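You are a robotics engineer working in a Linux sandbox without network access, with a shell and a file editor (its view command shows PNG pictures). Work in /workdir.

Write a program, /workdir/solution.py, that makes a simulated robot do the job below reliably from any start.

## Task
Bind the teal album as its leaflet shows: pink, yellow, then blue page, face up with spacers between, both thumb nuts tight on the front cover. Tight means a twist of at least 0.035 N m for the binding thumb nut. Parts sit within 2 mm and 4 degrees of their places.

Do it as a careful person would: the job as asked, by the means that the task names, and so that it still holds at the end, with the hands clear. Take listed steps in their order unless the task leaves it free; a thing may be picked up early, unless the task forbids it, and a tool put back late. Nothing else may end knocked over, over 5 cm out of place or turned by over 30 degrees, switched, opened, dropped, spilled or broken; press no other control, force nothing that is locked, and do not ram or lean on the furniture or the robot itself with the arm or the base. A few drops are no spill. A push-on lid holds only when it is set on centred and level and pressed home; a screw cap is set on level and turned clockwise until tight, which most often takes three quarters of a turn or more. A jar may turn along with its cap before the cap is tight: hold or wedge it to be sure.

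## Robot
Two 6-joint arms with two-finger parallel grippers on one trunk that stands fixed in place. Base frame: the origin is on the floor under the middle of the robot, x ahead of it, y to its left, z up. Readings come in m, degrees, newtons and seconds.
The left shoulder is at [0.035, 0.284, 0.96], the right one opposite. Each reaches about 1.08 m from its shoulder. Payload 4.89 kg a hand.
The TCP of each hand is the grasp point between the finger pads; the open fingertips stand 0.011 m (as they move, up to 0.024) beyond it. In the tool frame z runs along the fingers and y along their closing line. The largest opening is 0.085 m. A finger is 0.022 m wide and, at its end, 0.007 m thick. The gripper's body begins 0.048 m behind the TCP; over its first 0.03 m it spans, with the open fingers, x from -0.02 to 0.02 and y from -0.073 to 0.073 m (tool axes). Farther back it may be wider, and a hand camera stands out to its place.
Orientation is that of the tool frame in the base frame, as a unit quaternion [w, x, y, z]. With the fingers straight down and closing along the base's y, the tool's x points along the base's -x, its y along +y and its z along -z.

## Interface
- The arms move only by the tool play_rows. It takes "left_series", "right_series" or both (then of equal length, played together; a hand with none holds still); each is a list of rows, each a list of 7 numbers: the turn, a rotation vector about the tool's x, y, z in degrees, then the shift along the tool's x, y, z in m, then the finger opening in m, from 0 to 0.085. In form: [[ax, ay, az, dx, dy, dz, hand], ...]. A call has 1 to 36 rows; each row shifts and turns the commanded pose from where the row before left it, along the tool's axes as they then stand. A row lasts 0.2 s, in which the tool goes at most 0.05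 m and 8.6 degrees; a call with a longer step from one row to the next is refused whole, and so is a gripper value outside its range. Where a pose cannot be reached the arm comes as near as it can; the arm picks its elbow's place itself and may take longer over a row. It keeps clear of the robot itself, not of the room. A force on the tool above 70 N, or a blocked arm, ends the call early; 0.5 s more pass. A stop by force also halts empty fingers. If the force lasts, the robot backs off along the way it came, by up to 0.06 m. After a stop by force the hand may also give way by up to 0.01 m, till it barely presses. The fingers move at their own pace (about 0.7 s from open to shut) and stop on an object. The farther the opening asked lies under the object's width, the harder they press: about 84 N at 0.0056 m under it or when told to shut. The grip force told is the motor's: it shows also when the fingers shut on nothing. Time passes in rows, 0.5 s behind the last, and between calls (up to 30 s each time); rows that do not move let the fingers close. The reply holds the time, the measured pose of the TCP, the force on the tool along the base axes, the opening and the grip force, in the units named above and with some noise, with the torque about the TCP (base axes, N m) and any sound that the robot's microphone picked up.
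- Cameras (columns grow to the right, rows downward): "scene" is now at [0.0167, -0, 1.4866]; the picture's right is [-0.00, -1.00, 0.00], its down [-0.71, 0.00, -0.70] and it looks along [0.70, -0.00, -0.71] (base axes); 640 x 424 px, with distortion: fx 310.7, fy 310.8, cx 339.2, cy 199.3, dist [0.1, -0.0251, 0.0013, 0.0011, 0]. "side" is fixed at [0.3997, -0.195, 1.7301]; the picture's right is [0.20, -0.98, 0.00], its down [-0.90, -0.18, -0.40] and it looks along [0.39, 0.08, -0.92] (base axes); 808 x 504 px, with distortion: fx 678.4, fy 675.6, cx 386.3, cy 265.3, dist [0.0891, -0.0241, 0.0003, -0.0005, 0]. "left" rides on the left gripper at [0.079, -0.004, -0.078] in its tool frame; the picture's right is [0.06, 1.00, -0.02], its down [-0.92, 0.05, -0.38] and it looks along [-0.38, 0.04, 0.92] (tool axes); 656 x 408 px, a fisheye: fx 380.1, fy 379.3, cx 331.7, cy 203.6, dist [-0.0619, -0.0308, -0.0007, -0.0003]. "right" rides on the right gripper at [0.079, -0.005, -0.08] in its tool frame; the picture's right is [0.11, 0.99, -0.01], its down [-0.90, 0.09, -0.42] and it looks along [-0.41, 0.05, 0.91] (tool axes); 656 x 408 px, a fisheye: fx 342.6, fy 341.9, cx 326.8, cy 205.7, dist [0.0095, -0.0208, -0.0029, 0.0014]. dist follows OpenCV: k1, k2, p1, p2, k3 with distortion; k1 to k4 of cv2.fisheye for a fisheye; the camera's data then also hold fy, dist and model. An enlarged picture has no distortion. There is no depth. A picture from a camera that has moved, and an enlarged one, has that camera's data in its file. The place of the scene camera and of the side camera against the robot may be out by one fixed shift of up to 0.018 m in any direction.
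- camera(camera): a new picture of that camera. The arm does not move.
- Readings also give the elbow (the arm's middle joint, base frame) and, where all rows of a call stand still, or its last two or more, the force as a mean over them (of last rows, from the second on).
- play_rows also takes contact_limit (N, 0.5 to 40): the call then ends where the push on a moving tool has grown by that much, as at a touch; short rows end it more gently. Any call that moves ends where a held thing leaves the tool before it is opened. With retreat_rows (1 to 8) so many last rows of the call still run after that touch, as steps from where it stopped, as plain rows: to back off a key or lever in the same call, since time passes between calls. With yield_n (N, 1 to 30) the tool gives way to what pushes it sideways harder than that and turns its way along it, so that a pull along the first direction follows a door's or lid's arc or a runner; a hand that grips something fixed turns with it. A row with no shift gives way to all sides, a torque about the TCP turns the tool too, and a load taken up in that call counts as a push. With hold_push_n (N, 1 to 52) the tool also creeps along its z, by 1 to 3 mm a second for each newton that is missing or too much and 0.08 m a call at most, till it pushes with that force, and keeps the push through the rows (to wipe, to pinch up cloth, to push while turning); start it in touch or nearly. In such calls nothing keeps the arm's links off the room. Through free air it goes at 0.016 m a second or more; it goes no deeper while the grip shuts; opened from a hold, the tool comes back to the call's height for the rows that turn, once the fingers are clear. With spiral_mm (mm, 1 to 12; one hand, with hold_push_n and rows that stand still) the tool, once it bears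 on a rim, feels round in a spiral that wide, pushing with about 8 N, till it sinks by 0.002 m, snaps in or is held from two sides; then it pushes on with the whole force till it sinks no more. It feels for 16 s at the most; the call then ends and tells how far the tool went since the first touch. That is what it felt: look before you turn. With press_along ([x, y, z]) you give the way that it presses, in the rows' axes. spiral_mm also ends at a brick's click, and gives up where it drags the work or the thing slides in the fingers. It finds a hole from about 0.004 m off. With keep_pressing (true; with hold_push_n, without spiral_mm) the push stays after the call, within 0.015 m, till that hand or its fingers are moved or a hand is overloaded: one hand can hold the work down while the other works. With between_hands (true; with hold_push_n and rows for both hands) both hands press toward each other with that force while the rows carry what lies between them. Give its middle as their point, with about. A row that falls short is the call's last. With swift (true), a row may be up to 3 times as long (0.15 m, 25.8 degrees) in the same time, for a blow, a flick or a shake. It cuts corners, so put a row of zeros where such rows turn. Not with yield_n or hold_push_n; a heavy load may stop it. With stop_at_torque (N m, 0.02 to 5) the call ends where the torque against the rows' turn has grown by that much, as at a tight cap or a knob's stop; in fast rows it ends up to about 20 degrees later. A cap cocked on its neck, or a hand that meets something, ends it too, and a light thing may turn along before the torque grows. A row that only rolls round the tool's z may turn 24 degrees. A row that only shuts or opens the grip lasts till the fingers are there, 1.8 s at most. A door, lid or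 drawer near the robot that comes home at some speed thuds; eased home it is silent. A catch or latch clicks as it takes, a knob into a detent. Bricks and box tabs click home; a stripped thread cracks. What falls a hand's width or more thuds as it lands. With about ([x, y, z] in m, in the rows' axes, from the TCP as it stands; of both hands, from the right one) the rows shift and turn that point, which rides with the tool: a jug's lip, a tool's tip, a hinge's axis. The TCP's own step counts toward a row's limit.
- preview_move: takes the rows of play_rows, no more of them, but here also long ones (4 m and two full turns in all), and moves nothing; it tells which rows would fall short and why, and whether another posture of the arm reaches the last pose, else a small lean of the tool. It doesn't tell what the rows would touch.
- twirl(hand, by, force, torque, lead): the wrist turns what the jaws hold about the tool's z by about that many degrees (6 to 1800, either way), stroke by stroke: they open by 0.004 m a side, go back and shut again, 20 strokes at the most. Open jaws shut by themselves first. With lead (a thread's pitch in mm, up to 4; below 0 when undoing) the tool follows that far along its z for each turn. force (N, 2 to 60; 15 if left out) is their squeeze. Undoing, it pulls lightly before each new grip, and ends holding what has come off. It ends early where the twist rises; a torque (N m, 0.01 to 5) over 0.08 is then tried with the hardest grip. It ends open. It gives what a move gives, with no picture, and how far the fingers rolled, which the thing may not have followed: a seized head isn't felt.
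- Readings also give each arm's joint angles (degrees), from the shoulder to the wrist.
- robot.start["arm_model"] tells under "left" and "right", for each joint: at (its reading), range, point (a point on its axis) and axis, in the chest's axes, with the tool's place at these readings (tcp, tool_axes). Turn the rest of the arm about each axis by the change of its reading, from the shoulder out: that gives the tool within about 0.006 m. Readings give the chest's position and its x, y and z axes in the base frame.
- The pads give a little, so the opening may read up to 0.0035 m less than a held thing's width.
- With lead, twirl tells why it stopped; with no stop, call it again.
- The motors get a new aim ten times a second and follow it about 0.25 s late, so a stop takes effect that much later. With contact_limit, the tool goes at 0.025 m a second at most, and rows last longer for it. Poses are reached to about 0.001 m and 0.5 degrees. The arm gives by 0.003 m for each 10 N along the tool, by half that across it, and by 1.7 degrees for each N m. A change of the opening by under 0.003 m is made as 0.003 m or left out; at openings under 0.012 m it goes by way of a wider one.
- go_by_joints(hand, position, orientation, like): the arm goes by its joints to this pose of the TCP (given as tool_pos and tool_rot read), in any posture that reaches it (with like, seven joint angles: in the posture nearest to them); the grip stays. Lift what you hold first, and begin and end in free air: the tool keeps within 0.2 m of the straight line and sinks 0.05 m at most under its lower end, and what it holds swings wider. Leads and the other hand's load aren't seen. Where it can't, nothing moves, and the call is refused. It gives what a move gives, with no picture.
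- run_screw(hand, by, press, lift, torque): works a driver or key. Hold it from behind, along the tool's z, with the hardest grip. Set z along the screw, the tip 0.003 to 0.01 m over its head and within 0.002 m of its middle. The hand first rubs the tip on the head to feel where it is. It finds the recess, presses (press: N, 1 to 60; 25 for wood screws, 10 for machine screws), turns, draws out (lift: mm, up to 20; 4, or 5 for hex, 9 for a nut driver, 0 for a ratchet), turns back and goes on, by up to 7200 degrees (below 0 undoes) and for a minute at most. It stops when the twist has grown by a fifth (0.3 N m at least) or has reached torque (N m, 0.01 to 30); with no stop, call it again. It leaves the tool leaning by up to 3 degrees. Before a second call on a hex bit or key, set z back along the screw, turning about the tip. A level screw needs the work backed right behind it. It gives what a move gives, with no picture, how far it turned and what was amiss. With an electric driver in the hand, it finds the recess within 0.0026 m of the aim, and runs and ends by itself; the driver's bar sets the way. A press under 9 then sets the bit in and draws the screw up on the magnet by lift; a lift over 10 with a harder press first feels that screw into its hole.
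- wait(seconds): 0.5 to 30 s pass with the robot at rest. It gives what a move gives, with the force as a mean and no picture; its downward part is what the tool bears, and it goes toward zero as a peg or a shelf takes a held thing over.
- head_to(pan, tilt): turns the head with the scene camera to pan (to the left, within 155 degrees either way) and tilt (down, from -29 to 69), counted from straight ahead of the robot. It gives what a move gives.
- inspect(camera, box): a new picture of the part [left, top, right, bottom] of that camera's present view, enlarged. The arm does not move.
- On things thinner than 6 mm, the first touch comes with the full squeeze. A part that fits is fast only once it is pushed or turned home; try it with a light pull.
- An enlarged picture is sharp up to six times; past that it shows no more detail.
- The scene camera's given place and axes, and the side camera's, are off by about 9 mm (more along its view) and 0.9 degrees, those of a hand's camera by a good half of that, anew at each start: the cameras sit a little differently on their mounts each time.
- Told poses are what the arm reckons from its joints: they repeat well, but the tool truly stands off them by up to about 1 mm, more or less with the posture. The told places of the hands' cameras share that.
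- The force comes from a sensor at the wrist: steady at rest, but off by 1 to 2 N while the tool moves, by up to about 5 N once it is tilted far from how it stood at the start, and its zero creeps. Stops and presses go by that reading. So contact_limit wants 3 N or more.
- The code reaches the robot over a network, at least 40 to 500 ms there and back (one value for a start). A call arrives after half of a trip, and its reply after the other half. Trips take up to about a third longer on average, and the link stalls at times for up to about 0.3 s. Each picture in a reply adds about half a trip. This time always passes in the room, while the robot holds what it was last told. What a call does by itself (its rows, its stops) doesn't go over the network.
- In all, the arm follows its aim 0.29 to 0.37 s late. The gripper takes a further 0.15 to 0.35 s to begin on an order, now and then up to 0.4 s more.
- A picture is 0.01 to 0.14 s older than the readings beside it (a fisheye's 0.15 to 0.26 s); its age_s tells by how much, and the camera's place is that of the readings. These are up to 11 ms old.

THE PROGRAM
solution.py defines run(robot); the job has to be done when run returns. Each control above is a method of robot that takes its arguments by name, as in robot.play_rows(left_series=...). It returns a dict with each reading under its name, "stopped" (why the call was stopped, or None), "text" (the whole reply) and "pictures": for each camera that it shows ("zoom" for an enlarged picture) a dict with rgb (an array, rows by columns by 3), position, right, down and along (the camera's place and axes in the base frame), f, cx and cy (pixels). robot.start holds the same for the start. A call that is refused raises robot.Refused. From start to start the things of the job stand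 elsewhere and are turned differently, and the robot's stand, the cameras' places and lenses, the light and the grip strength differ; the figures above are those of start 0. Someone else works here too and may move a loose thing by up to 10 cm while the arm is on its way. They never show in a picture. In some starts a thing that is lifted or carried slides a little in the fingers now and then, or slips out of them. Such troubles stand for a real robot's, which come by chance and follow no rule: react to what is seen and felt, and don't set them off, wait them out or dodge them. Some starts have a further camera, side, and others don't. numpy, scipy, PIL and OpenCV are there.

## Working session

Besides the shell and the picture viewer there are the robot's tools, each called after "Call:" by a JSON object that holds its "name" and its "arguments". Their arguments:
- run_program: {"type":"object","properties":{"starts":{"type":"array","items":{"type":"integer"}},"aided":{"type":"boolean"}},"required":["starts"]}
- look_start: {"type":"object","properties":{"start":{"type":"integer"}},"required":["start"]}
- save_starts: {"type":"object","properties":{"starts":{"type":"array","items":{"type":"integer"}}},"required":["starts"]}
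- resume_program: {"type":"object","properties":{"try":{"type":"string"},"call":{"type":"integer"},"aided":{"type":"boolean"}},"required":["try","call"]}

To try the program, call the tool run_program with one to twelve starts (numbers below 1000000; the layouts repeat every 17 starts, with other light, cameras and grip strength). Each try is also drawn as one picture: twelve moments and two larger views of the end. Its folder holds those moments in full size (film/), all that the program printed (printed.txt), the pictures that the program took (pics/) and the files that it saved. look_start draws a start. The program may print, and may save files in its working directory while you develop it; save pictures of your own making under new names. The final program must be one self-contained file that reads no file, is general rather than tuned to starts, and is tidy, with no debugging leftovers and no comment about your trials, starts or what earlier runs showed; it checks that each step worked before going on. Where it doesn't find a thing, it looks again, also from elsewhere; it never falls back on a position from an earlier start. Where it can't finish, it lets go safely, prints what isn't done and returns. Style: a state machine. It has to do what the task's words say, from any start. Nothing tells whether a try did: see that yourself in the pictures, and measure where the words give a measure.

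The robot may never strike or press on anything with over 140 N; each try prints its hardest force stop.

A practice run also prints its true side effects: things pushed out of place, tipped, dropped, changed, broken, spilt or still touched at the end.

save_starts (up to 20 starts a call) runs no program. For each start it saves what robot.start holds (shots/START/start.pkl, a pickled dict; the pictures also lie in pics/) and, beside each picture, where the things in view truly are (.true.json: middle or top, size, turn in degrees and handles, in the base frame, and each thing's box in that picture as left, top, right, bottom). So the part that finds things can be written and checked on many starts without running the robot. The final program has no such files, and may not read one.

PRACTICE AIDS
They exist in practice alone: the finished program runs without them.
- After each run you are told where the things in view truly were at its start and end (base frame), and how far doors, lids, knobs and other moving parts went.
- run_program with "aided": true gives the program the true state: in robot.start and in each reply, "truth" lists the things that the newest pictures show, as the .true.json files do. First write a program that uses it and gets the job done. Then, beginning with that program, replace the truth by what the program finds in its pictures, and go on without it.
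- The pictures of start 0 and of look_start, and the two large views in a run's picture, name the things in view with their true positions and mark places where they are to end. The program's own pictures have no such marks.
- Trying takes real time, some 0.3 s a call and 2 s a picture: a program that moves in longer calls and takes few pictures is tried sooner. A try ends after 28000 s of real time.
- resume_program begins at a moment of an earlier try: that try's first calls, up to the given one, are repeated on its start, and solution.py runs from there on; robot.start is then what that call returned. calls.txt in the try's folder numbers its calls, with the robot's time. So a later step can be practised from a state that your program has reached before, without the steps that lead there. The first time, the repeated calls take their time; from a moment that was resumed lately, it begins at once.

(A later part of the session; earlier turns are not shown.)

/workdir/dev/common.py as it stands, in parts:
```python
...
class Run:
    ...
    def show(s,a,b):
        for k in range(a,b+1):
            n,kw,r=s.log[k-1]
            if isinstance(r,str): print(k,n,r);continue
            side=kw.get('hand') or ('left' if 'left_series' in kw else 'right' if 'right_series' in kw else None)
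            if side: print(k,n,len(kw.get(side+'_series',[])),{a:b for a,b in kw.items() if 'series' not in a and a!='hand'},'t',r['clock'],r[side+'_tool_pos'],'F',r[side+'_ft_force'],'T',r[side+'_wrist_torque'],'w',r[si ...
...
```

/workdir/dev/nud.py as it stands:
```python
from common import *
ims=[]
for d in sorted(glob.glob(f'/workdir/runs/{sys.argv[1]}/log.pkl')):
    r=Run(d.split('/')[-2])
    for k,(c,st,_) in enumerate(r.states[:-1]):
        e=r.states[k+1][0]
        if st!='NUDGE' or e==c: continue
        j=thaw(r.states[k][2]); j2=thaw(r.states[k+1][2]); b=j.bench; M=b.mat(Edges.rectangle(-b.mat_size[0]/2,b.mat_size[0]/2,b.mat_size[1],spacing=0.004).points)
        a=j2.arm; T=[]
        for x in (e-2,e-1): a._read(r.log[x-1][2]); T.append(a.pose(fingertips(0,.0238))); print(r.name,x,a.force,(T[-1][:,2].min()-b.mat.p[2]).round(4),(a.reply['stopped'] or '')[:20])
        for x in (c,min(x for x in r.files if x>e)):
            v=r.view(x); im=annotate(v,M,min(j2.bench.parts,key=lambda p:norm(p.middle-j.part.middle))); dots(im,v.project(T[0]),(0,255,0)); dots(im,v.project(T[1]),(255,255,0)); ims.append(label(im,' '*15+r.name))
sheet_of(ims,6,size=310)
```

```bash
cd /workdir; cat src/50_arm.py src/60_bench.py
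```

```text
# ---------------------------------------------------------------- arms

def fingertip_reach(width):
    """How far the fingertips stand beyond the TCP at this opening."""
    return float(np.interp(width, [0, 0.017, 0.03, 0.045, 0.06, 0.085],
                           [0.0238, 0.0238, 0.0231, 0.0213, 0.0186, 0.0107]))


def fingertips(opening, reach):
    """Points all over the ends of both fingers, in the tool frame."""
    return np.array([(x, side * (opening / 2 + y), reach) for x in np.linspace(-0.011, 0.011, 7)
                     for y in (0, 0.0035, 0.007) for side in (1, -1)])


def finger_hulls(width):
    """Convex point sets in the tool frame that enclose the fingers and their links."""
    tip, inner = fingertip_reach(width), width / 2
    pad = box_corners((-0.012, inner - 0.001, tip - 0.04), (0.012, inner + 0.009, tip + 0.001))
    back = np.vstack([box_corners((-0.009, inner, tip - 0.04), (0.009, inner + 0.015, tip - 0.017)),
                      box_corners((-0.015, inner, tip - 0.06), (0.015, inner + 0.024, tip - 0.036))])
    links = np.vstack([box_corners((-0.021, inner + 0.001, tip - 0.06), (0.021, inner + 0.034, tip - 0.037)),
                       box_corners((-0.021, 0.003, -0.085), (0.021, 0.07, -0.07))])
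    return [hull * (1, side, 1) for hull in (pad, back, links) for side in (1, -1)]


class Arm:
    """One arm with its gripper and hand camera."""

    def __init__(self, robot, side):
        self.robot, self.side = robot, side
        self._read(robot.start)
        self.aim = self.pose
        self.opening = min(self.width, MAX_OPENING)
        self.lens = View(robot.start["pictures"].get(side) or robot.camera(camera=side)["pictures"][side])
        self._mounts = [self.pose.inverse() @ self.lens.told]
        self.camera_told = self._mounts[0]
        self.forget_calibration()
        self._measure_links(robot.start["arm_model"][side], robot.start["chest position"])

    def forget_calibration(self):
        self.camera_error, self.colour_cast, self.calibrated = Pose(), np.ones(3), False

    def _measure_links(self, model, chest):
        pan, shoulder, _, elbow, wrist, bend, _ = np.array(model["point"]) + chest
        across, along = unit(model["axis"][1]), np.array(model["tool_axes"][2])
        tcp = np.array(model["tcp"]) + chest
        self.base = pan
        self.hand_length = (tcp - bend) @ along
        centre = tcp - self.hand_length * along
        self.side_offset = (centre - pan) @ across
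        self.wrist_length = norm(centre - bend)
        self.upper_arm = norm(np.cross(elbow - shoulder, across))
        self.forearm = norm(np.cross(wrist - elbow, across))
        self.roll_limit = model["range"][6][1] - 3

    def _read(self, reply):
        w, x, y, z = reply[self.side + "_tool_rot"]
        self.pose = Pose(Rotation.from_quat([x, y, z, w]).as_matrix(), reply[self.side + "_tool_pos"])
        self.width = reply[self.side + "_gripper_width"]
        self.force = np.array(reply.get(self.side + "_mean force") or reply[self.side + "_ft_force"])
        self.torque = np.array(reply[self.side + "_wrist_torque"])
        self.squeeze = reply[self.side + "_grip_force"]
        self.reply = reply

    @property
    def camera(self):
        """The hand camera in the tool frame."""
        return self.camera_told @ self.camera_error

    # -- reach

    def _wrist(self, p, along):
        """The wrist's centre, the axis of its bend and the forearm's end for a tool at p."""
        centre = p - self.hand_length * along
        out = centre - self.base
        lean = np.degrees(np.arcsin(np.clip(self.side_offset / norm(out[:2]), -1, 1)))
        across = level(bearing(out) - lean + 90)
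        bend = unit(np.cross(along, across))
        return centre, bend, centre - self.wrist_length * bend - self.side_offset * across

    def roll(self, pose):
        """The last joint's angle at this pose, counted about the tool's z."""
        _, bend, _ = self._wrist(pose.p, pose.R[:, 2])
        return -bearing(pose.R.T @ -bend)

    def with_roll(self, p, along, roll):
        _, bend, _ = self._wrist(p, along)
        return Pose(np.column_stack([-bend, np.cross(along, -bend), along]) @ turn(UP, roll), p)

    def reaches(self, pose):
        _, _, end = self._wrist(pose.p, pose.R[:, 2])
        out = end - self.base
        return (norm(out[:2]) > 0.17 and 0.22 < norm(out) < self.upper_arm + self.forearm - 0.006
                and abs(self.roll(pose)) < self.roll_limit)

    def drawn_in(self, pose):
        """The pose, moved toward the shoulder if it lies beyond the arm's length."""
        _, _, end = self._wrist(pose.p, pose.R[:, 2])
        excess = norm(end - self.base) - (self.upper_arm + self.forearm - 0.006)
        return pose.shifted(-level(bearing(end - self.base)) * max(0, 1.15 * excess))

    def body(self, pose):
        """Spheres (centres, radii) round the hand, its camera and the wrist."""
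        centre, bend, end = self._wrist(pose.p, pose.R[:, 2])
        hand = pose([self.camera_told.p + (0.004, 0, -0.012), (0, 0.04, -0.05), (0, -0.04, -0.05), (0, 0, -0.12)])
        wrist = [centre, centre - self.wrist_length * bend, end]
        return np.vstack([hand, wrist]), np.array([0.032, 0.025, 0.025, 0.045, 0.065, 0.065, 0.07])

    # -- motion

    def play(self, poses, rest=0, **options):
        """Run through these poses, a row each. Returns why the arm stopped early, or None."""
        poses = list(poses) + [None] * rest
        for first in range(0, len(poses), MAX_ROWS):
            rows, last = [], self.aim
            for pose in poses[first:first + MAX_ROWS]:
                # The controller rounds each row, so what is cut off is carried into the next one.
                step = last.inverse() @ (pose or last)
                spin, shift = Rotation.from_matrix(step.R).as_rotvec(degrees=True).round(2), step.p.round(4)
                rows.append([*spin.tolist(), *shift.tolist(), float(self.opening)])
                last = last @ Pose.from_vector([*np.radians(spin), *shift])
            self._read(self.robot.play_rows(**{self.side + "_series": rows}, **options))
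            stopped = self.reply["stopped"]
            if stopped or norm(self.pose.p - last.p) > 0.005 + GIVE * norm(self.force):
                self._resume_from(self.aim, last)
                return stopped or "fell short"
            self.aim = last
        return None

    def reconcile(self):
        """In free air, draw the reckoned aim toward the measured pose."""
        miss = Rotation.from_matrix(self.pose.R @ self.aim.R.T).as_rotvec()
        self.aim = Pose(Rotation.from_rotvec(0.25 * miss).as_matrix() @ self.aim.R, (self.aim.p + self.pose.p) / 2)

    def _resume_from(self, start, end):
        """After an early stop the commanded pose lies on the way, as far along as the tool got."""
        way = end.p - start.p
        on_way = start.p + way * ((self.pose.p - start.p) @ way) / max(way @ way, 1e-12)
        straight = start.angle_to(end) < 0.3 and norm(on_way - self.pose.p) < 0.002
        self.aim = Pose(end.R, on_way) if straight else self.pose

    def path(self, start, end, step=0.04):
        """Poses on a straight line, rolling the way round that the last joint allows."""
        a, b = start.R[:, 2], end.R[:, 2]
        roll_a, roll_b = self.roll(start), self.roll(end)
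        count = int(max(norm(end.p - start.p) / step, start.angle_to(end) / 8)) + 1
        while True:
            poses = [self.with_roll(start.p + t * (end.p - start.p), unit(a + t * (b - a)),
                                    roll_a + t * (roll_b - roll_a)) for t in np.linspace(0, 1, count + 1)]
            if all(p.angle_to(q) < 8.4 for p, q in zip(poses, poses[1:])):
                return poses[1:]
            count += 1

    def move(self, *targets, step=0.04, rest=0, **options):
        poses, last = [], self.aim
        for target in targets:
            if norm(target.p - last.p) > 1e-5 or last.angle_to(target) > 1e-3:
                poses += self.path(last, target, step)
                last = target
        return self.play(poses, rest, **options)

    def feel(self, direction, length, row, limit=4):
        """Go straight, in rows of about this length, until a touch."""
        steps = np.linspace(0, length, int(abs(length) / row) + 2)[1:]
        return self.play([self.aim.shifted(direction * s) for s in steps], contact_limit=limit)

    def rub(self, pivot, radius, depth):
        """Sink by `depth` while stroking to and fro through the middle, each time in a new direction."""
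        start, poses = self.aim, []
        for k in range(1, 33):
            sway = np.sin(np.pi * k / 2)
            R = turn(UP, 0.6 * sway * (k // 4 % 3 - 1))
            poses.append(Pose(R @ start.R, pivot + R @ (start.p - pivot)).shifted(
                radius * sway * level(68 * (k // 4)) - UP * depth * k / 32))
        return self.play(poses, rest=3)

    def spin(self, roll, row, pivot=None, **options):
        """Turn the hand to this roll about the tool's z, or about a line beside it through `pivot`."""
        axis = self.aim if pivot is None else Pose(self.aim.R, pivot)
        by = roll - self.roll(self.aim)
        angles = np.linspace(0, by, int(abs(by) / row) + 2)[1:]
        return self.play([axis @ Pose(turn(UP, a)) @ axis.inverse() @ self.aim for a in angles], **options)

    def twist_after(self, degrees):
        """Roll on by this much and read the twist about the vertical."""
        self.play([self.aim @ Pose(turn(UP, degrees))])
        return self.torque[2]

    def pressing(self, force):
        """The shift of the aim that makes a propped hand press straight down; the arm splays as it gives."""
        return (0.0005 + force * GIVE) * (0.17 * level(bearing(self.base - self.aim.p)) - UP)

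    def settle(self, target, way_in):
        """Come to a pose through free air in two straight stages, each correcting the one before."""
        for share in (1, 0.5, 0):
            stopped = self.move(target.shifted(-share * way_in), step=0.015, rest=1 if share else 3)
            if stopped:
                return stopped
            self.reconcile()
        return None

    def set_opening(self, opening):
        self.opening = float(np.clip(opening, 0, MAX_OPENING))
        self.play([], rest=4)

    # -- looking

    def snap(self, box):
        picture = self.robot.inspect(camera=self.side, box=[int(v) for v in box])["pictures"]["zoom"]
        if not self.calibrated:
            self._mounts.append(self.pose.inverse() @ View(picture).told)
            self.camera_told = Pose(Rotation.from_matrix([m.R for m in self._mounts]).mean().as_matrix(),
                                    np.median([m.p for m in self._mounts], 0))
        return View(picture, self)

    def look(self, points, margin=0.0):
        """An enlarged picture that takes in these points, with a margin in metres round them."""
        local = (self.pose @ self.camera).inverse()(np.reshape(points, (-1, 3)))
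        depth = np.maximum(local[:, 2:], 0.02)
        flat = np.clip(np.vstack([(local[:, :2] + s * margin) / depth for s in (-1, 1)]), -1.1, 1.1)
        low, high = flat.min(0), flat.max(0)
        middle, half = (low + high) / 2, (high - low).max() / 2
        # The enlargement is always square, so a flat box through its middle asks for all of it.
        ends = self.lens.pixels(np.array([[middle[0] - half, middle[1], 1], [middle[0] + half, middle[1], 1]]))
        left, right = np.clip(ends[:, 0], [0, 24], self.lens.size[0] - np.array([24, 0]))
        row = np.clip(ends[:, 1].mean(), 12, self.lens.size[1] - 12)
        return self.snap([left, row - 12, max(right + 1, left + 24), row + 12])

    def viewpoint(self, target, distance, heading, slant=15, side_slant=0, raised=5, aside=0):
        """The tool pose at which the camera sees the target from this bearing, slant and distance,
        `raised` degrees above the middle of its picture and `aside` degrees to the right."""
        sight = self.camera.R @ turn((1, 0, 0), raised) @ turn((0, 1, 0), aside) @ UP
        R = pointing_down(heading) @ turn((1, 0, 0), side_slant) @ turn((0, 1, 0), -slant) @ swing(sight, UP)
        return Pose(R, target - R @ (self.camera.p + distance * sight))


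# ---------------------------------------------------------------- the work place

class Bench:
    """What is known of the work place. The mat's frame lies on its top, with y away from the robot;
    the album's frame is that of the back cover."""

    def __init__(self, kit, mat, mat_size, album):
        self.kit, self.mat, self.mat_size, self.album = kit, mat, mat_size, album
        self.parts = []
        self.fitted = []

    def stack(self, extra=()):
        """The parts on the posts, from the back cover up, and on them any `extra` kinds."""
        parts = [Part(self.kit[BACK], self.album)]
        for kind in [*self.fitted, *extra]:
            if kind != NUT:
                parts.append(Part(self.kit[kind], parts[-1].pose.shifted(UP * self.kit[kind].thickness)))
        return parts

    def seat(self, kind):
        """Where the next part of this kind belongs."""
        if kind != NUT:
            return self.stack([kind])[-1].pose
        return self.nut_seat(self.fitted.count(NUT))

    def nut_seat(self, index):
        return self.stack()[-1].pose @ Pose(None, self.kit[FRONT].holes[1 - index] + UP * self.kit[NUT].thickness)

    @property
    def tip_height(self):
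        return self.album.p[2] + self.kit.post_height

    def is_fitted(self, part):
        """Whether something that was seen is one of the parts on the posts."""
        holes = self.album.inverse()(part.pose(part.shape.holes))[:, None, :2]
        return (part.kind in self.fitted and norm(holes - self.kit.tips[:, :2]).min(1).max() < 0.01
                and (part.kind == NUT or part.pose.p[2] < self.stack()[-1].pose.p[2] + 0.004))

    def is_loose(self, part):
        """Whether something that was seen is a loose part, rather than a fitted one or a leaflet's picture."""
        place = part.middle[None]
        return (not self.is_fitted(part) and self.leaflet_room(place, 0) > -0.01 and self.off_mat(part.middle) < 0.2
                and (part.kind != NUT or 0 < -self.overlap(place, part, 0) < 0.02))

    def behind_post(self, view, part):
        """Whether the end of a post stands in the line of sight to something that was seen."""
        return norm(np.cross(self.album(self.kit.tips) - view.pose.p, unit(part.middle - view.pose.p))).min() < 0.016

    def forget(self, part):
        self.parts = [other for other in self.parts if not other.is_same(part)]

    def _blocks(self, ignored):
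        """Everything that stands up from the table, as (frame of its top, low corner, high corner)."""
        yield self.mat, -self.mat_size / 2, self.mat_size / 2
        for tip in self.album(self.kit.tips):
            yield Pose(None, tip), np.full(2, -0.003), np.full(2, 0.003)
        for part in self.parts + self.stack()[-2:]:
            if part.score > 0.7 and not part.is_same(ignored):
                yield part.pose, part.shape.low, part.shape.high
                if part.shape.handle.any():
                    knob = np.array([26 if part.kind == FRONT else 16, 15]) * self.kit.mm
                    yield part.pose @ Pose(None, part.shape.handle), -knob, knob

    def heights(self, points, ignored=None, margin=0.001):
        """The height of the highest thing within `margin` of each point, seen from above."""
        heights = np.full(len(points), self.mat.p[2] - MAT_THICKNESS)
        for frame, low, high in self._blocks(ignored):
            local = frame.inverse()(points)[:, :2]
            nearest = np.clip(local, low, high)
            top = frame.p[2] + nearest @ frame.R[2, :2]
            heights = np.where(norm(local - nearest) <= margin, np.maximum(heights, top), heights)
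        return heights

    def overlap(self, points, ignored=None, margin=0.001):
        """How deep the deepest of these points lies in something."""
        return (self.heights(points, ignored, margin) - points[:, 2]).max()

    def ground_under(self, part):
        """The height of what a part lies on, or None if that is not one level surface."""
        heights = self.heights(part.pose(part.shape.outline.points), part)
        return heights[0] if np.ptp(heights) < 0.0005 else None

    def is_in_the_way(self, part):
        """Whether a good share of a part lies on the album or on another part."""
        rim = part.pose(part.shape.outline.points)
        heights = self.heights(rim, part, 0)
        return np.mean((self.mat.p[2] + 0.001 < heights) & (heights < rim[:, 2])) > 0.1

    def settled(self, part, view):
        """The part, taken to lie level if it nearly does. A spacer is too narrow to show its roll
        well, so it is tried flat on the ground if nothing is known to prop it up."""
        ground = self.ground_under(part)
        if part.kind == SPACER and ground is not None and part.pose.tilt > 2.5:
            a, b = view.on_level(view.project(part.pose(part.shape.holes)), ground + part.shape.thickness)
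            flat = Part(part.shape, Pose(turn(UP, bearing(b - a) - 90), (a + b) / 2))
            flat = refit([view], flat, (0.01, 2, 0.002, 0.001), (0.001, 0.0006))
            if flat.score > 0.7:
                return flat.levelled()
        return part.levelled() if part.pose.tilt < 2.5 else part

    def shoved(self, part, move):
        """The part after a level move, dropped flat if that takes it off what propped it up."""
        part = Part(part.shape, move @ part.pose)
        ground = self.ground_under(part)
        return part if ground is None else Part(part.shape, part.pose.levelled().at_height(ground + part.shape.thickness))

    def off_mat(self, point):
        return norm(np.maximum(np.abs(self.mat.inverse()(point)[:2]) - self.mat_size / 2, 0))

    @property
    def leaflet_normal(self):
        return self.mat.R @ turn((1, 0, 0), 90 - LEAFLET_LEAN) @ UP

    def leaflet_room(self, centres, radii):
        """The gap between spheres and the space behind the mat in which the leaflet leans."""
        foot = self.mat((0, self.mat_size[1] / 2 + 0.005, -MAT_THICKNESS))
        beside = np.abs((centres - foot) @ self.mat.R[:, 0]) - 0.45 * self.mat_size[0]
        return (np.maximum((centres - foot) @ self.leaflet_normal, beside) - radii).min()

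    def table_room(self, centres, radii):
        return (centres[:, 2] - radii - self.heights(centres, margin=0.7 * radii)).min()

    def admits(self, arm, pose):
        """Whether the arm reaches this pose with room for its hand."""
        return arm.reaches(pose) and min(self.leaflet_room(*arm.body(pose)), self.table_room(*arm.body(pose))) > 0.003

    def roll_range(self, arm, pose):
        """How far the hand can roll either way from this pose."""
        ends = []
        for way in (-1, 1):
            rolls = np.linspace(arm.roll(pose), way * 150, 20)
            free = [self.admits(arm, arm.with_roll(pose.p, pose.R[:, 2], roll)) for roll in rolls[1:]]
            ends.append(rolls[(free + [False]).index(False)])
        return ends

    def free_places(self, shape):
        """Poses on the mat at which this part would lie with room round it, nearest to the robot first."""
        rim = shape.outline.points[::3]
        footprint = np.vstack([rim, (rim + shape.middle) / 2]) - shape.middle
        spots = [self.mat((x, y, shape.thickness))
                 for x in np.arange(-0.28, 0.29, 0.02) for y in np.arange(-0.1, 0.07, 0.02)]
        for spot in sorted(spots, key=lambda p: norm(p - self.album.p) + 0.5 * norm(p[:2])):
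            for yaw in (0, 180, 90, -90):
                centred = Pose(self.mat.R @ turn(UP, yaw), spot)
                levels = [self.heights(centred(footprint), margin=margin) for margin in (0, 0.012)]
                if np.abs(np.array(levels) - self.mat.p[2]).max() < 0.0005:
                    yield centred @ Pose(None, -shape.middle)


def measure_bench(views, cover, overview, mat_outline, cover_outline):
    """The bench, from calibrated views of the back cover and the scene camera's outlines; None without posts."""
    cover, size, _ = next(filter(None, (cover_dots(view, cover) for view in views)))
    cover, size = fit_rectangle(views, cover, size, (0.003, 0.0015, 0.001))
    kit = Kit(size.sum() * 132 / 232)
    ways = [frame @ Pose(None, -kit[BACK].middle) for frame in (cover, cover @ HALF_TURN)]
    album = next((way for view in views for way in ways if find_posts(view, kit, way, 0.004)), None)
    if album is None:
        return None
    height = cover.p[2] - kit[BACK].thickness
    offset = cover.p - enclosing_rectangle(overview.on_level(cover_outline, cover.p[2]))[0].p
    mat, mat_size = enclosing_rectangle(overview.on_level(mat_outline, height) + offset)
    return Bench(kit, mat if mat.R[:, 1] @ mat.p > 0 else mat @ HALF_TURN, mat_size, album)


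# ---------------------------------------------------------------- planning grasps

# hold is the part's pose in the tool frame; depth is how far the fingertips go down the handle.
Grasp = namedtuple("Grasp", "arm hold width opening depth name")


def hover_pose(bench, shape, seat, hold):
    """The tool pose that holds a part just over the tips of the posts."""
    return seat.at_height(bench.tip_height + shape.thickness + HOVER) @ hold.inverse()


def turning_height(shape, seat):
    """The height of the TCP at which the fingers turn a nut and stay clear of the cover."""
    return seat.p[2] - shape.thickness + 0.004 + fingertip_reach(0)


def sighting_pose(bench, shape, hover, side=-1):
    """A tool pose near `hover` from which the camera sees the posts beside the held part."""
    forward, across = level(hover.yaw), bench.album.R[:, 0]
    shifts = {SPACER: 0.047 * side * across - 0.022 * forward, NUT: -0.025 * forward}
    return hover.shifted(shifts.get(shape.kind, 0.025 * across) + 0.006 * UP)


def plan_seat(bench, arm, shape, hold):
    """The part's seat, turned so that this arm can fit it as it is held; None if it needs a new grip."""
    sights = hold.inverse()(arm.camera.p) - shape.holes
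    if max(angle_between(sight, UP) for sight in sights) > 58:
        return None
    if shape.kind == NUT:
        fit, yaws = angle_between(hold.R[:, 2], -UP) < 4 and abs(hold.p[0]) < 0.0015, range(0, 360, 30)
    elif shape.kind == SPACER:
        fit, yaws = abs(hold.inverse()(UP * fingertip_reach(0))[1]) < 0.018 and abs(hold.R[1, 0]) > 0.99, (0, 180)
    else:
        fit, yaws = hold.R[0, 0] < -0.7, (0,)
    options = []
    for yaw in yaws if fit else ():
        seat = bench.seat(shape.kind) @ Pose(turn(UP, yaw))
        hover = hover_pose(bench, shape, seat, hold)
        poses = (seat @ hold.inverse(), hover, sighting_pose(bench, shape, hover))
        if all(bench.admits(arm, pose) for pose in poses) and abs(arm.roll(hover)) < arm.roll_limit - 6:
            options.append((abs(arm.roll(hover)), seat))
    return min(options, key=lambda option: option[0])[1] if options else None


def grasp_choices(shape):
    """Ways to hold a part, as (cost, bearing of the camera, width, pitch, shift, gap at each jaw)."""
    pitches = [sign * p for p in (5, 10, 15, 20, 27, 35, 45, 55) for sign in (1, -1)] + [0]
    shifts = (0, 0.012, -0.012, 0.024, -0.024, 0.036, -0.036) if shape.kind == SPACER else (0,)
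    for (closing, width), side, pitch, shift, gap in itertools.product(
            shape.grips, (90, 270), pitches, shifts, (0.004, 0.002)):
        heading = closing + side
        cost = abs(pitch) / 10 + abs(shift) / 0.012 + (gap < 0.003)
        if shape.knob:
            cost += angle_between(level(heading), level(180)) / 20
        yield cost, heading, width, pitch, shift, gap


def gripping_pose(shape, heading, width, pitch, shift, depth):
    """The tool in the part's frame, with the lowest edge of the fingertips this far down the handle."""
    dip = np.sin(np.radians(pitch))
    anchor = np.array([-np.clip(0.02 * dip, -0.006, 0.006), 0, fingertip_reach(width)])
    R = pointing_down(heading) @ turn((0, 1, 0), pitch)
    return Pose(R, shape.handle + (0, shift, (0.011 - abs(anchor[0])) * abs(dip) - depth) - R @ anchor)


def plan_grasp(bench, arms, part, failed=()):
    """The cheapest grasp of a part, as (cost, Grasp). The names of grasps that `failed` cost extra."""
    shape, normal = part.shape, part.pose.R[:, 2]
    depth = shape.handle_height - {SPACER: 0.0013, NUT: 0.0025}.get(shape.kind, 0.0008)
    best = (NO_WAY, None)
    for base_cost, heading, width, pitch, shift, gap in sorted(grasp_choices(shape)):
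        if base_cost > best[0] or part.toppled:
            break
        pose = part.pose @ gripping_pose(shape, heading, width, pitch, shift, depth)
        for arm in arms:
            if not (arm.reaches(pose) and arm.reaches(pose.shifted(normal * APPROACH))):
                continue
            tips = pose(np.vstack([fingertips(w, fingertip_reach(w)) for w in width + gap * np.arange(3)]))
            shallow = max(0, bench.overlap(tips, part) - 0.0003) / normal[2]
            raised = pose.shifted(normal * shallow)
            if depth - shallow < LEAST_DEPTH + 0.001 or bench.table_room(*arm.body(raised)) < 0.003:
                continue
            grasp = Grasp(arm, raised.inverse() @ part.pose, width, width + 2 * gap, depth - shallow,
                          (arm.side, heading, shift))
            cost = (base_cost + (shallow / 0.0015) ** 2 + abs(arm.roll(raised)) / 150 + 3 * failed.count(grasp.name)
                    + 2 * norm(pose.p - arm.base) + 400 * max(0, 0.005 - bench.leaflet_room(*arm.body(raised))))
            if cost < best[0] and plan_seat(bench, arm, shape, grasp.hold) is None:
                cost += 5
            if cost < best[0]:
                best = (cost, grasp)
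    return best


def nudge_choices(part):
    """Ways to shove a spacer, as (cost, point on its top edge, direction of the push, its moves on the way)."""
    shares = np.linspace(0, 1, 9)
    for side in (1, -1):
        push = level(bearing(-side * part.pose.R[:, 0]))
        for length in (0.007, 0.012, 0.017, 0.035, 0.055, 0.075):
            moves = [Pose(None, push * length * share) for share in shares]
            yield length / 0.025, part.pose((side * part.shape.high[0], 0, 0)), push, moves
        for end, angle in itertools.product((1, -1), (20, 40, 60, 80)):
            point, pivot = part.pose([(side * part.shape.high[0], end * 0.039, 0), (0, -end * 0.035, 0)])
            turns = [turn(np.cross(point - pivot, push) * UP, angle * share) for share in shares]
            yield 4 + angle / 40, point, push, [Pose(R, pivot - R @ pivot) for R in turns]


def nudge_strokes(bench, arms, part, point, push, moves):
    """Ways of the shut fingers that make these moves, the deepest first, as (depth, arm, tool poses).
    The fingers lean over the spacer, so that their lowest edge wedges into the gap beside it."""
    tips = fingertips(0, fingertip_reach(0))
    for depth, aside, lean, sense in itertools.product(
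            (0.0055, 0.004, 0.0025, 0.001, 0), (0, 30, -30, 60, -60, 90, -90), (25, 10, 0, 35, 45, 55), (1, -1)):
        R = pointing_down(bearing(-sense * push) + aside) @ turn((0, 1, 0), sense * lean)
        along, across, _ = np.abs(level(aside))
        edge = point - push * (0.001 + 0.008 * across + depth * np.tan(np.radians(lean)) * along) - depth * UP
        poses = [Pose(R, move(edge) - R @ (-sense * 0.011, 0, fingertip_reach(0))) for move in moves]
        first, *later = (bench.overlap(pose(tips), margin=0) for pose in poses)
        for arm in arms if first < 0.0003 and max(later) < max(first + 0.0001, -0.0022) else ():
            if all(bench.admits(arm, pose) for pose in [poses[0].shifted(UP * APPROACH), *poses[::4]]):
                yield depth, arm, poses


def plan_nudge(bench, arms, part):
    """The cheapest shove after which a spacer can be grasped, as (arm, tool poses, the spacer then), or None."""
    bench = copy.copy(bench)
    bench.forget(part)
    underside = part.pose(part.shape.outline.points - UP * part.shape.thickness)
    best = (NO_WAY, None)
    for cost, point, push, moves in sorted(nudge_choices(part), key=lambda choice: choice[0]):
        moved = bench.shoved(part, moves[-1])
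        climb = bench.overlap(np.vstack([move(underside) for move in moves]), margin=0) - bench.overlap(underside, margin=0)
        cost += (climb / 0.0015) ** 2 + 500 * max(0, bench.off_mat(moved.middle) - max(0.022, bench.off_mat(part.middle)))
        for outcome in (moved, bench.shoved(part, moves[-3])):
            if cost < best[0]:
                cost += plan_grasp(bench, arms, outcome)[0] / 2
        if cost < best[0]:
            depth, arm, poses = next(nudge_strokes(bench, arms, part, point, push, moves), (-np.inf, None, None))
            cost += (0.0055 - depth) / 0.0015
            if cost < best[0]:
                best = (cost, (arm, poses, moved))
    return best[1]


def plan_stand_up(bench, arms, nut):
    """How to tip a toppled nut onto its face, as (arm, tool pose that takes it, tool pose that lets it go), or None."""
    centre = nut.pose(-UP * nut.shape.thickness / 2)
    jaws = fingertips(2 * nut.shape.high[0] + RELEASE, fingertip_reach(0))
    for arm, sense, way in itertools.product(arms, (1, -1), (1, -1)):
        anchor = np.array([-sense * 0.005, 0, fingertip_reach(0) - 0.003])
        axes = [pointing_down(bearing(way * nut.pose.R[:, 2])) @ turn((0, 1, 0), sense * pitch) for pitch in (-12, 52)]
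        take, leave = (Pose(R, centre - R @ anchor) for R in axes)
        if all(bench.admits(arm, pose) and bench.overlap(pose(jaws), nut) < 0.002 for pose in (take, leave)):
            return arm, take, leave
    return None
```

```bash
cd /workdir/dev; python3 nud.py '023_*'; ls ../runs/023_start22; cat ../runs/023_start22/printed.txt | head -40
```

```text
023_start17 233 [ 0.7  0.8 -0.3] 0.004 
023_start17 234 [ 2.56 -0.24  1.73] 0.0038 
023_start22 167 [ 1.9 -2.1  1.7] -0.0024 
023_start22 168 [ 2.37 -1.45 -0.64] -0.0032 
023_start22 232 [-2.5 -1.1 -0.5] 0.0025 
023_start22 233 [-2.72  2.8   3.52] 0.0049 
023_start24 164 [-0.2  3.2 -0.9] -0.0027 
023_start24 165 [-0.4   3.56 -3.19] -0.0031 
023_start32 221 [ 0.4 -0.6  0.1] 0.0035 
023_start32 222 [-0.12 -0.4  -0.25] 0.0037 
calls.txt
film
film.png
log.pkl
notes.txt
pics
printed.txt
solution.py
The album is bound and both thumb nuts are tight.
```

View /workdir/dev/m.png

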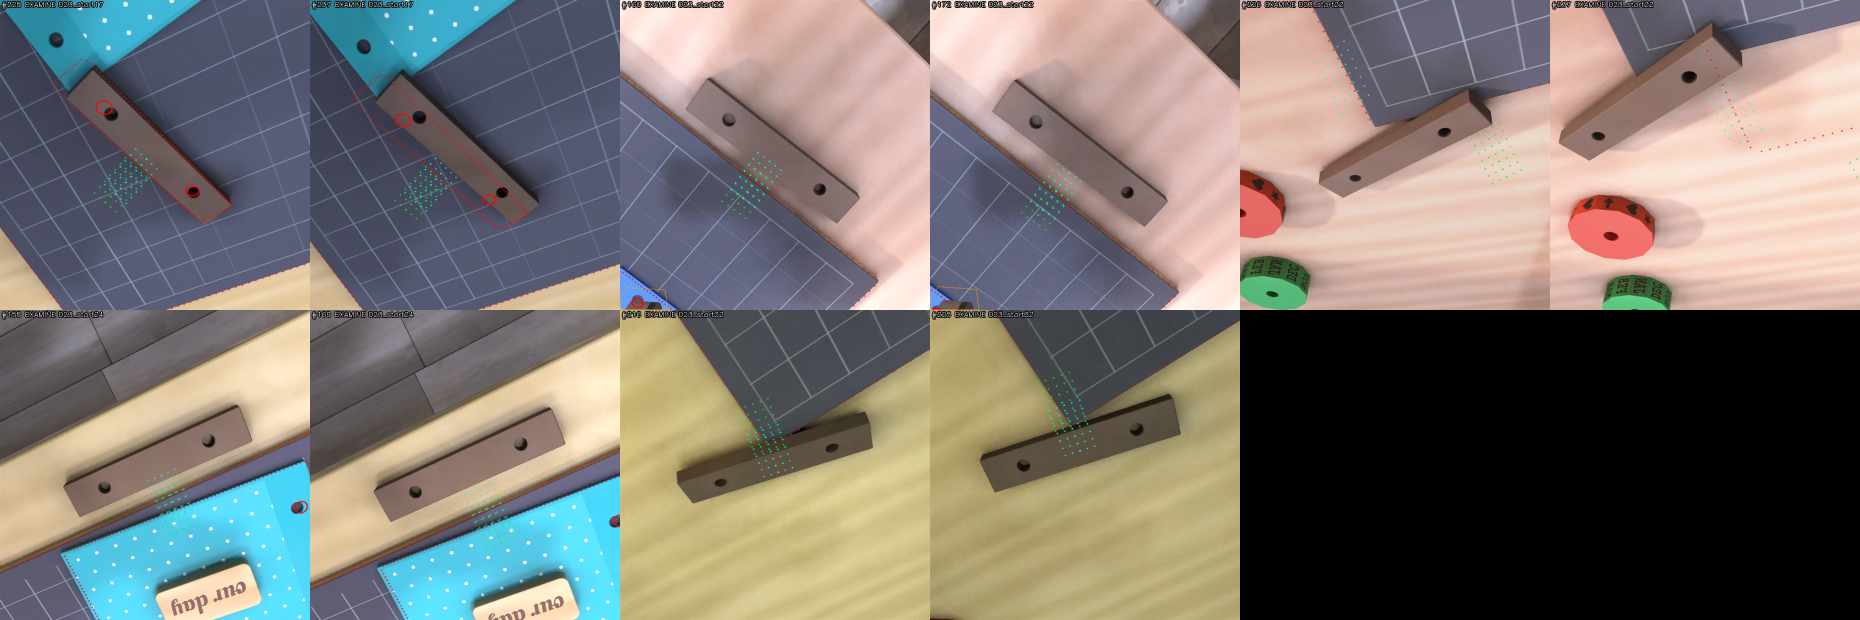

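View /workdir/runs/023_start22/film.png

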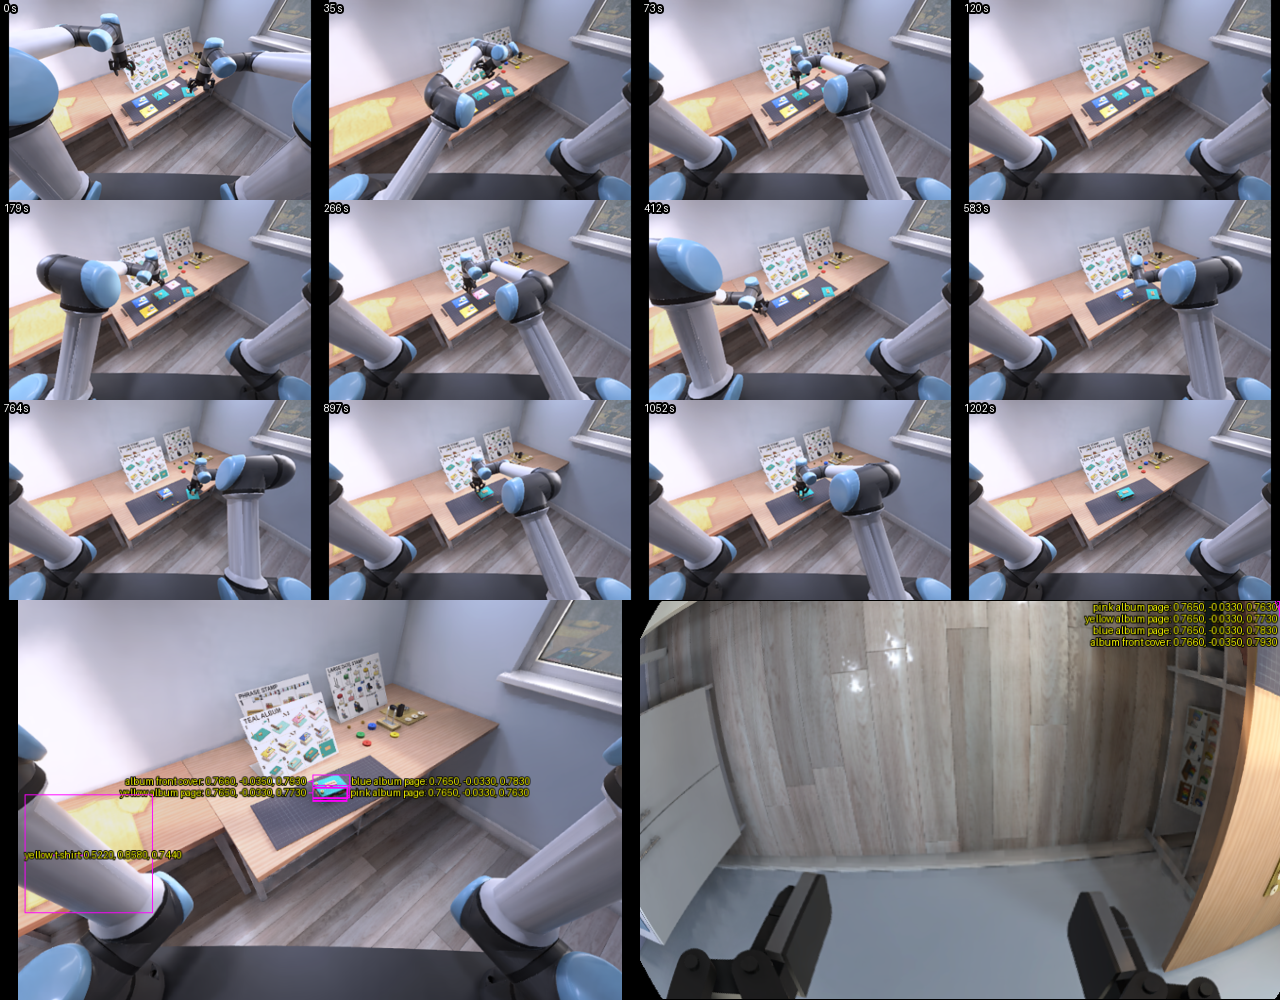

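```bash
cd /workdir/dev; cat common.py; cat nud.py; cat tail.py; cat build.sh; python3 - <<'E'
from common import *
r=Run('023_start22')
r.show(222,250)
E
```

```text
import glob,pickle,sys,types,time
import numpy as np
np.set_printoptions(suppress=True,linewidth=200,precision=4)
for f in sorted(glob.glob('/workdir/src/*.py')): exec(compile(open(f).read(),f,'exec'))
DATA=sorted(glob.glob('/workdir/runs/00[67]_*/data.pkl'),key=lambda f:int(f.split('start')[1].split('/')[0]))
class FakeRobot:
    def __init__(s,start): s.start=start
def load(f,cal=True):
    d=pickle.load(open(f,'rb')); d['n']=int(f.split('start')[1].split('/')[0])
    d['arms']={s:Arm(FakeRobot(d['start']),s) for s in('left','right')}
    for s,a in d['arms'].items():
        a.camera_told=Pose(*d['mount'][s])
    if cal:
        d['cal']=pickle.load(open(f.replace('data.pkl','cal.pkl'),'rb'))
        for s,c in d['cal'].items(): d['arms'][s].camera_error=Pose(*c['err'])
    d['th']=lambda n:[t for t in d['truth'] if n in t['name']]
    b=d['th']('back cover')[0]; d['F']=Pose(turn(UP,b['yaw']),[*b['centre'][:2],b['foot_top_z'][0]])
    def views(tag,side=None):
        o=[]
        for s in d['shots']:
            if s['tag'].startswith(tag) and side in(None,s['cam']):
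                a=d['arms'].get(s['cam'])
                if a: a.width=s['width']
                v=View(s['pic'],a); v.shot=s; o.append(v)
        return o
    d['views']=views
    if cal:
        for s in d['cal']:
            v=views('cal',s)[1];fr,size,_=cover_dots(v,d['F'].at_height(d['cal'][s]['z']))
            d['arms'][s].colour_cast=colour_cast(v,fr,size)
        d['kit']=Kit(0.128*{3:.9998,5:.9949,7:.9829,9:.9504,11:.9942,12:.9462,13:1.0009,15:.9984,19:.949}[d['n']])
        d['zm']=d['cal']['right']['z']-0.003
    return d
def bgr(x): return np.ascontiguousarray(np.clip(x,0,255).astype(np.uint8)[...,::-1])
def sheet_of(ims,cols,out='/workdir/dev/m.png',size=None):
    if size: ims=[cv2.resize(i,None,fx=size/max(i.shape[:2]),fy=size/max(i.shape[:2]),interpolation=cv2.INTER_AREA) for i in ims]
    h=max(i.shape[0] for i in ims);w=max(i.shape[1] for i in ims);rows=(len(ims)+cols-1)//cols
    M=np.zeros((rows*h,cols*w,3),np.uint8)
    for k,i in enumerate(ims):
        r,c=divmod(k,cols);M[r*h:r*h+i.shape[0],c*w:c*w+i.shape[1]]=i if i.ndim==3 else i[...,None]
    cv2.imwrite(out,M)
def label(im,t):
    cv2.putText(im,t,(3,14),0,0.5,(0,0,0),3);cv2.putText(im,t,(3,14),0,0.5,(255,255,255),1);return im
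def dots(im,px,c=(0,0,255),r=1):
    for p in np.reshape(px,(-1,2)):
        if np.all(np.abs(p)<5000): cv2.circle(im,tuple(np.round(p*16).astype(int)),int(r*16),c,-1,cv2.LINE_AA,4)
    return im
exec(open('/workdir/dev/tail.py').read())
_thaw0=_thaw
def _thaw(b,robot):
    j=_thaw0(b,robot)
    if j.bench:
        k=Kit(j.bench.kit.mm*132)
        for n,sh in j.bench.kit.shapes.items(): sh.__dict__.update(k[n].__dict__)
    return j
class Run:
    def __init__(s,name):
        s.dir=glob.glob(f'/workdir/runs/{name}')[0];d=pickle.load(open(s.dir+'/log.pkl','rb'));s.log=d['log'];s.states=d['states'];s.start=d['start']
        s.name=s.dir.split('/')[-1]
        fs=sorted((f for f in glob.glob(s.dir+'/pics/*.png') if not f.split('/')[-1].startswith('000')),key=lambda f:int(f.split('/')[-1].split('_')[0]))
        s.files={}
        for cam in ('zoom','scene'):
            calls=[k+1 for k,l in enumerate(s.log) if isinstance(l[2],dict) and cam in l[2]['pictures']]
            s.files.update(zip(calls[::-1],[f for f in fs if cam in f][::-1]))
    def state(s,call): return [x for x in s.states if x[0]<call][-1]
    def job(s,call,after=False):
        x=[x for x in s.states if x[0]>=call] if after else None
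        return _thaw((x[0] if x else s.state(call))[2],None)
    def view(s,call):
        n,kw,r=s.log[call-1];j=s.job(call);a={x.side:x for x in j.arms}.get(kw.get('camera'))
        if a: a._read([l[2] for l in s.log[:call] if 'left_tool_rot' in l[2]][-1])
        p=dict(r['pictures'].get('zoom') or r['pictures']['scene']);p['rgb']=cv2.imread(s.files[call])[...,::-1]
        v=View(p,a);v.job=j;v.arm=a;v.call=call;v.state=s.state(call)[1];return v
    def views(s,state=None): return [s.view(c) for c in sorted(s.files) if state in (None,s.state(c)[1])]
    def show(s,a,b):
        for k in range(a,b+1):
            n,kw,r=s.log[k-1]
            if isinstance(r,str): print(k,n,r);continue
            side=kw.get('hand') or ('left' if 'left_series' in kw else 'right' if 'right_series' in kw else None)
            if side: print(k,n,len(kw.get(side+'_series',[])),{a:b for a,b in kw.items() if 'series' not in a and a!='hand'},'t',r['clock'],r[side+'_tool_pos'],'F',r[side+'_ft_force'],'T',r[side+'_wrist_torque'],'w',r[side+'_gripper_width'],r[side+'_grip_force'],(r['stopped'] or '')[:60])
def annotate(v,*things):
    im=bgr(v.rgb);cs,_=cv2.findContours(1-v.clear,cv2.RETR_LIST,cv2.CHAIN_APPROX_NONE);cv2.drawContours(im,cs,-1,(0,160,255),1)
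    for t in things: dots(im,v.project(t.pose(t.shape.edges.points) if isinstance(t,Part) else t))
    return label(im,f'#{v.call} {v.state}')
thaw=lambda b:_thaw(b,None)
from common import *
ims=[]
for d in sorted(glob.glob(f'/workdir/runs/{sys.argv[1]}/log.pkl')):
    r=Run(d.split('/')[-2])
    for k,(c,st,_) in enumerate(r.states[:-1]):
        e=r.states[k+1][0]
        if st!='NUDGE' or e==c: continue
        j=thaw(r.states[k][2]); j2=thaw(r.states[k+1][2]); b=j.bench; M=b.mat(Edges.rectangle(-b.mat_size[0]/2,b.mat_size[0]/2,b.mat_size[1],spacing=0.004).points)
        a=j2.arm; T=[]
        for x in (e-2,e-1): a._read(r.log[x-1][2]); T.append(a.pose(fingertips(0,.0238))); print(r.name,x,a.force,(T[-1][:,2].min()-b.mat.p[2]).round(4),(a.reply['stopped'] or '')[:20])
        for x in (c,min(x for x in r.files if x>e)):
            v=r.view(x); im=annotate(v,M,min(j2.bench.parts,key=lambda p:norm(p.middle-j.part.middle))); dots(im,v.project(T[0]),(0,255,0)); dots(im,v.project(T[1]),(255,255,0)); ims.append(label(im,' '*15+r.name))
sheet_of(ims,6,size=310)


# ---- dev wrapper
import pickle, traceback, time as _time, base64, io, zlib
class _Rec:
    def __init__(s, robot):
        s._r = robot; s.start = robot.start; s.Refused = robot.Refused; s.log = []; s.notes = []
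    def __getattr__(s, name):
        if name.startswith('_'): raise AttributeError(name)
        def call(**kw):
            try: r = getattr(s._r, name)(**kw)
            except s.Refused as e:
                s.log.append((name, kw, str(e))); s.notes.append(f'   #{len(s.log)} REFUSED {e}'); raise
            q = dict(r); q['pictures'] = {k: {a: b for a, b in p.items() if a != 'rgb'} for k, p in (r.get('pictures') or {}).items()}
            s.log.append((name, kw, q))
            if r.get('stopped') or name == 'twirl': s.notes.append(f'   #{len(s.log)} {r["stopped"]}'[:110])
            for l in r['text'].split('\n'):
                if 'sound' in l or 'heard' in l: s.notes.append(f'   #{len(s.log)} {l}')
            return r
        return call
def _freeze(o):
    class P(pickle.Pickler):
        def persistent_id(s, x):
            if isinstance(x, _Rec): return 'robot'
            if isinstance(x, np.ndarray) and x.size > 100000: return 'big'
            if isinstance(x, type) and x.__name__ in ('Job','Arm','Pose','Bench','Kit','Shape','Part','Edges','View'): return x.__name__
    b = io.BytesIO(); P(b, 2).dump(o); return b.getvalue()
def _thaw(b, robot):
    class U(pickle.Unpickler):
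        def persistent_load(s, k): return robot if k == 'robot' else None if k == 'big' else globals()[k]
    return U(io.BytesIO(b)).load()
_RESUME = None
_EXPERIMENT = None
def run(robot):
    R = _Rec(robot); states = []
    import builtins
    def _print(*a):
        R.notes.append('   > ' + ' '.join(map(str, a)))
        if str(a[0])[:1].isupper(): builtins.print(*a)
    globals()['print'] = _print
    try:
        if _RESUME:
            job = _thaw(zlib.decompress(base64.b64decode(_RESUME[1])), R); state = State[_RESUME[0]]
            states.append((0, state.name, _freeze(job)))
            if _EXPERIMENT: state = _EXPERIMENT(job) or State.END
        else:
            job = Job(R); state = State.ORIENT
        while state is not State.END:
            states.append((len(R.log), state.name, _freeze(job)))
            a = job.arm
            R.notes.append('#%d t%.0f cpu%.0f %s %s %s' % (len(R.log), max(x.reply['clock'] for x in job.arms), _time.process_time(), state.name, job.wanted, a.side + ' w%.1f F%s' % (a.width * 1e3, a.force) if a else '')
                + (' hold %s tilt %.1f' % ((job.hold.p * 1e3).round(1), 180 - job.hold.tilt) if job.hold else '') + (' album %s %.1f' % ((job.bench.album.p * 1e3).round(1), job.bench.album.yaw) if state.name in ('THREAD', 'MOUNT', 'SURVEY', 'FINISH') else ''))
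            state = job.step(state)
    except Exception:
        print(traceback.format_exc()[-900:])
    finally:
        open('notes.txt', 'w').write('\n'.join(R.notes) + '\n')
        st = dict(robot.start); st['pictures'] = {k: {a: (b if a != 'rgb' else np.shape(b)) for a, b in p.items()} for k, p in (st.get('pictures') or {}).items()}
        pickle.dump(dict(start=st, log=R.log, states=states), open('log.pkl', 'wb'))
#!/bin/bash
# build.sh [final] | build.sh resume RUN CALL [experiment.py]
cd /workdir; cat src/*.py > solution.py
[ "$1" = final ] || cat dev/tail.py >> solution.py
if [ "$1" = resume ]; then python3 - "$2" "$3" >> solution.py <<'P'
import sys,pickle,base64,zlib
s=[s for s in pickle.load(open(f'/workdir/runs/{sys.argv[1]}/log.pkl','rb'))['states'] if s[0]==int(sys.argv[2])][-1]
print('_RESUME =',repr((s[1],base64.b64encode(zlib.compress(s[2])).decode())))
P
[ -n "$4" ] && cat "$4" >> solution.py; fi
python3 -m py_compile solution.py && wc solution.py; rm -rf __pycache__
222 play_rows 8 {} t 502.7 [0.7965, 0.018, 0.9074] F [-0.9, 0.5, -0.4] T [-0.05, -0.13, -0.05] w 0.0851 0.0 
224 play_rows 25 {} t 509.6 [0.4077, 0.7777, 1.1583] F [0.4, -0.3, -0.7] T [0.02, 0.06, -0.03] w 0.0851 0.0 
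225 play_rows 29 {} t 516.1 [1.0351, -0.1828, 0.872] F [1.1, -2.2, -0.3] T [0.26, 0.16, 0.1] w 0.0851 0.1 
227 play_rows 36 {} t 529.4 [1.0416, -0.1493, 0.84] F [-2.5, -2.2, -0.3] T [0.21, -0.24, -0.11] w 0.0 23.9 
228 play_rows 5 {} t 531.1 [1.0415, -0.1489, 0.804] F [-2.1, -1.4, -0.4] T [0.15, -0.2, -0.13] w 0.0 23.7 
229 play_rows 2 {} t 532.2 [1.0415, -0.1489, 0.7969] F [-2.9, -1.1, -0.2] T [0.1, -0.27, -0.22] w 0.0 23.8 
230 play_rows 2 {} t 533.4 [1.0415, -0.149, 0.7925] F [-2.7, -1.7, -0.1] T [0.17, -0.26, -0.16] w 0.0 23.4 
231 play_rows 4 {} t 534.9 [1.0416, -0.1489, 0.7886] F [-2.5, -1.8, -0.3] T [0.17, -0.22, -0.13] w 0.0 23.5 
232 play_rows 11 {'contact_limit': 4} t 537.8 [1.0415, -0.1493, 0.7754] F [-2.5, -1.1, -0.5] T [0.13, -0.25, -0.17] w 0.0 23.5 
233 play_rows 35 {'contact_limit': 12} t 545.5 [1.0254, -0.2208, 0.7778] F [-2.4, 3.0, 2.8] T [0.24, -0.23, -0.21] w 0.0 23.1 
234 play_rows 3 {} t 546.8 [1.0253, -0.2229, 0.8033] F [-2.4, -1.0, -1.3] T [0.18, -0.27, -0.2] w 0.0 23.9 
235 play_rows 36 {} t 554.9 [1.0338, -0.2165, 0.8678] F [0.7, -1.7, -1.2] T [0.2, 0.04, 0.06] w 0.0851 0.1 
236 play_rows 4 {} t 556.4 [1.034, -0.2167, 0.8681] F [0.1, -1.8, -0.7] T [0.2, -0.01, 0.05] w 0.0851 0.1 
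238 play_rows 25 {} t 563.8 [1.0287, -0.2157, 0.796] F [2.6, -2.0, -1.1] T [0.1, 0.23, -0.07] w 0.0248 0.0 
240 play_rows 2 {} t 565.2 [1.026, -0.2179, 0.796] F [2.9, -2.4, -1.6] T [0.12, 0.22, -0.04] w 0.0252 0.0 
241 play_rows 2 {} t 566.3 [1.0258, -0.2178, 0.7911] F [2.9, -2.4, -1.3] T [0.14, 0.26, -0.05] w 0.0248 0.1 
242 play_rows 4 {} t 567.8 [1.0245, -0.2178, 0.7876] F [2.2, -2.1, -1.0] T [0.14, 0.2, -0.01] w 0.0248 0.0 
243 play_rows 11 {'contact_limit': 4} t 570.7 [1.0231, -0.2189, 0.7746] F [2.6, -2.3, -1.0] T [0.15, 0.25, -0.04] w 0.0248 0.0 
244 play_rows 4 {} t 572.8 [1.0231, -0.2189, 0.7747] F [2.5, -2.1, -1.0] T [0.13, 0.24, -0.04] w 0.0173 29.4 
245 play_rows 3 {} t 574.1 [1.0228, -0.219, 0.8025] F [2.9, -2.5, -1.8] T [0.12, 0.22, -0.05] w 0.0173 29.7 
246 play_rows 36 {} t 583.0 [0.8379, -0.1099, 0.9012] F [1.4, -3.4, -1.3] T [0.36, 0.09, 0.21] w 0.0173 29.9 
247 play_rows 36 {} t 590.9 [0.6194, 0.0175, 0.8445] F [-0.7, -2.5, -1.0] T [0.26, -0.11, 0.11] w 0.0173 29.9 
248 play_rows 4 {} t 592.4 [0.6089, 0.0241, 0.7954] F [-1.4, -2.4, -0.8] T [0.26, -0.15, 0.07] w 0.0173 30.0 
249 play_rows 18 {'contact_limit': 4} t 596.7 [0.609, 0.024, 0.7745] F [-2.0, -2.1, -0.5] T [0.24, -0.23, 0.01] w 0.0173 29.6 
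250 play_rows 4 {} t 598.7 [0.609, 0.024, 0.7745] F [-1.8, -1.9, -0.9] T [0.2, -0.21, 0.0] w 0.0265 0.1 
```

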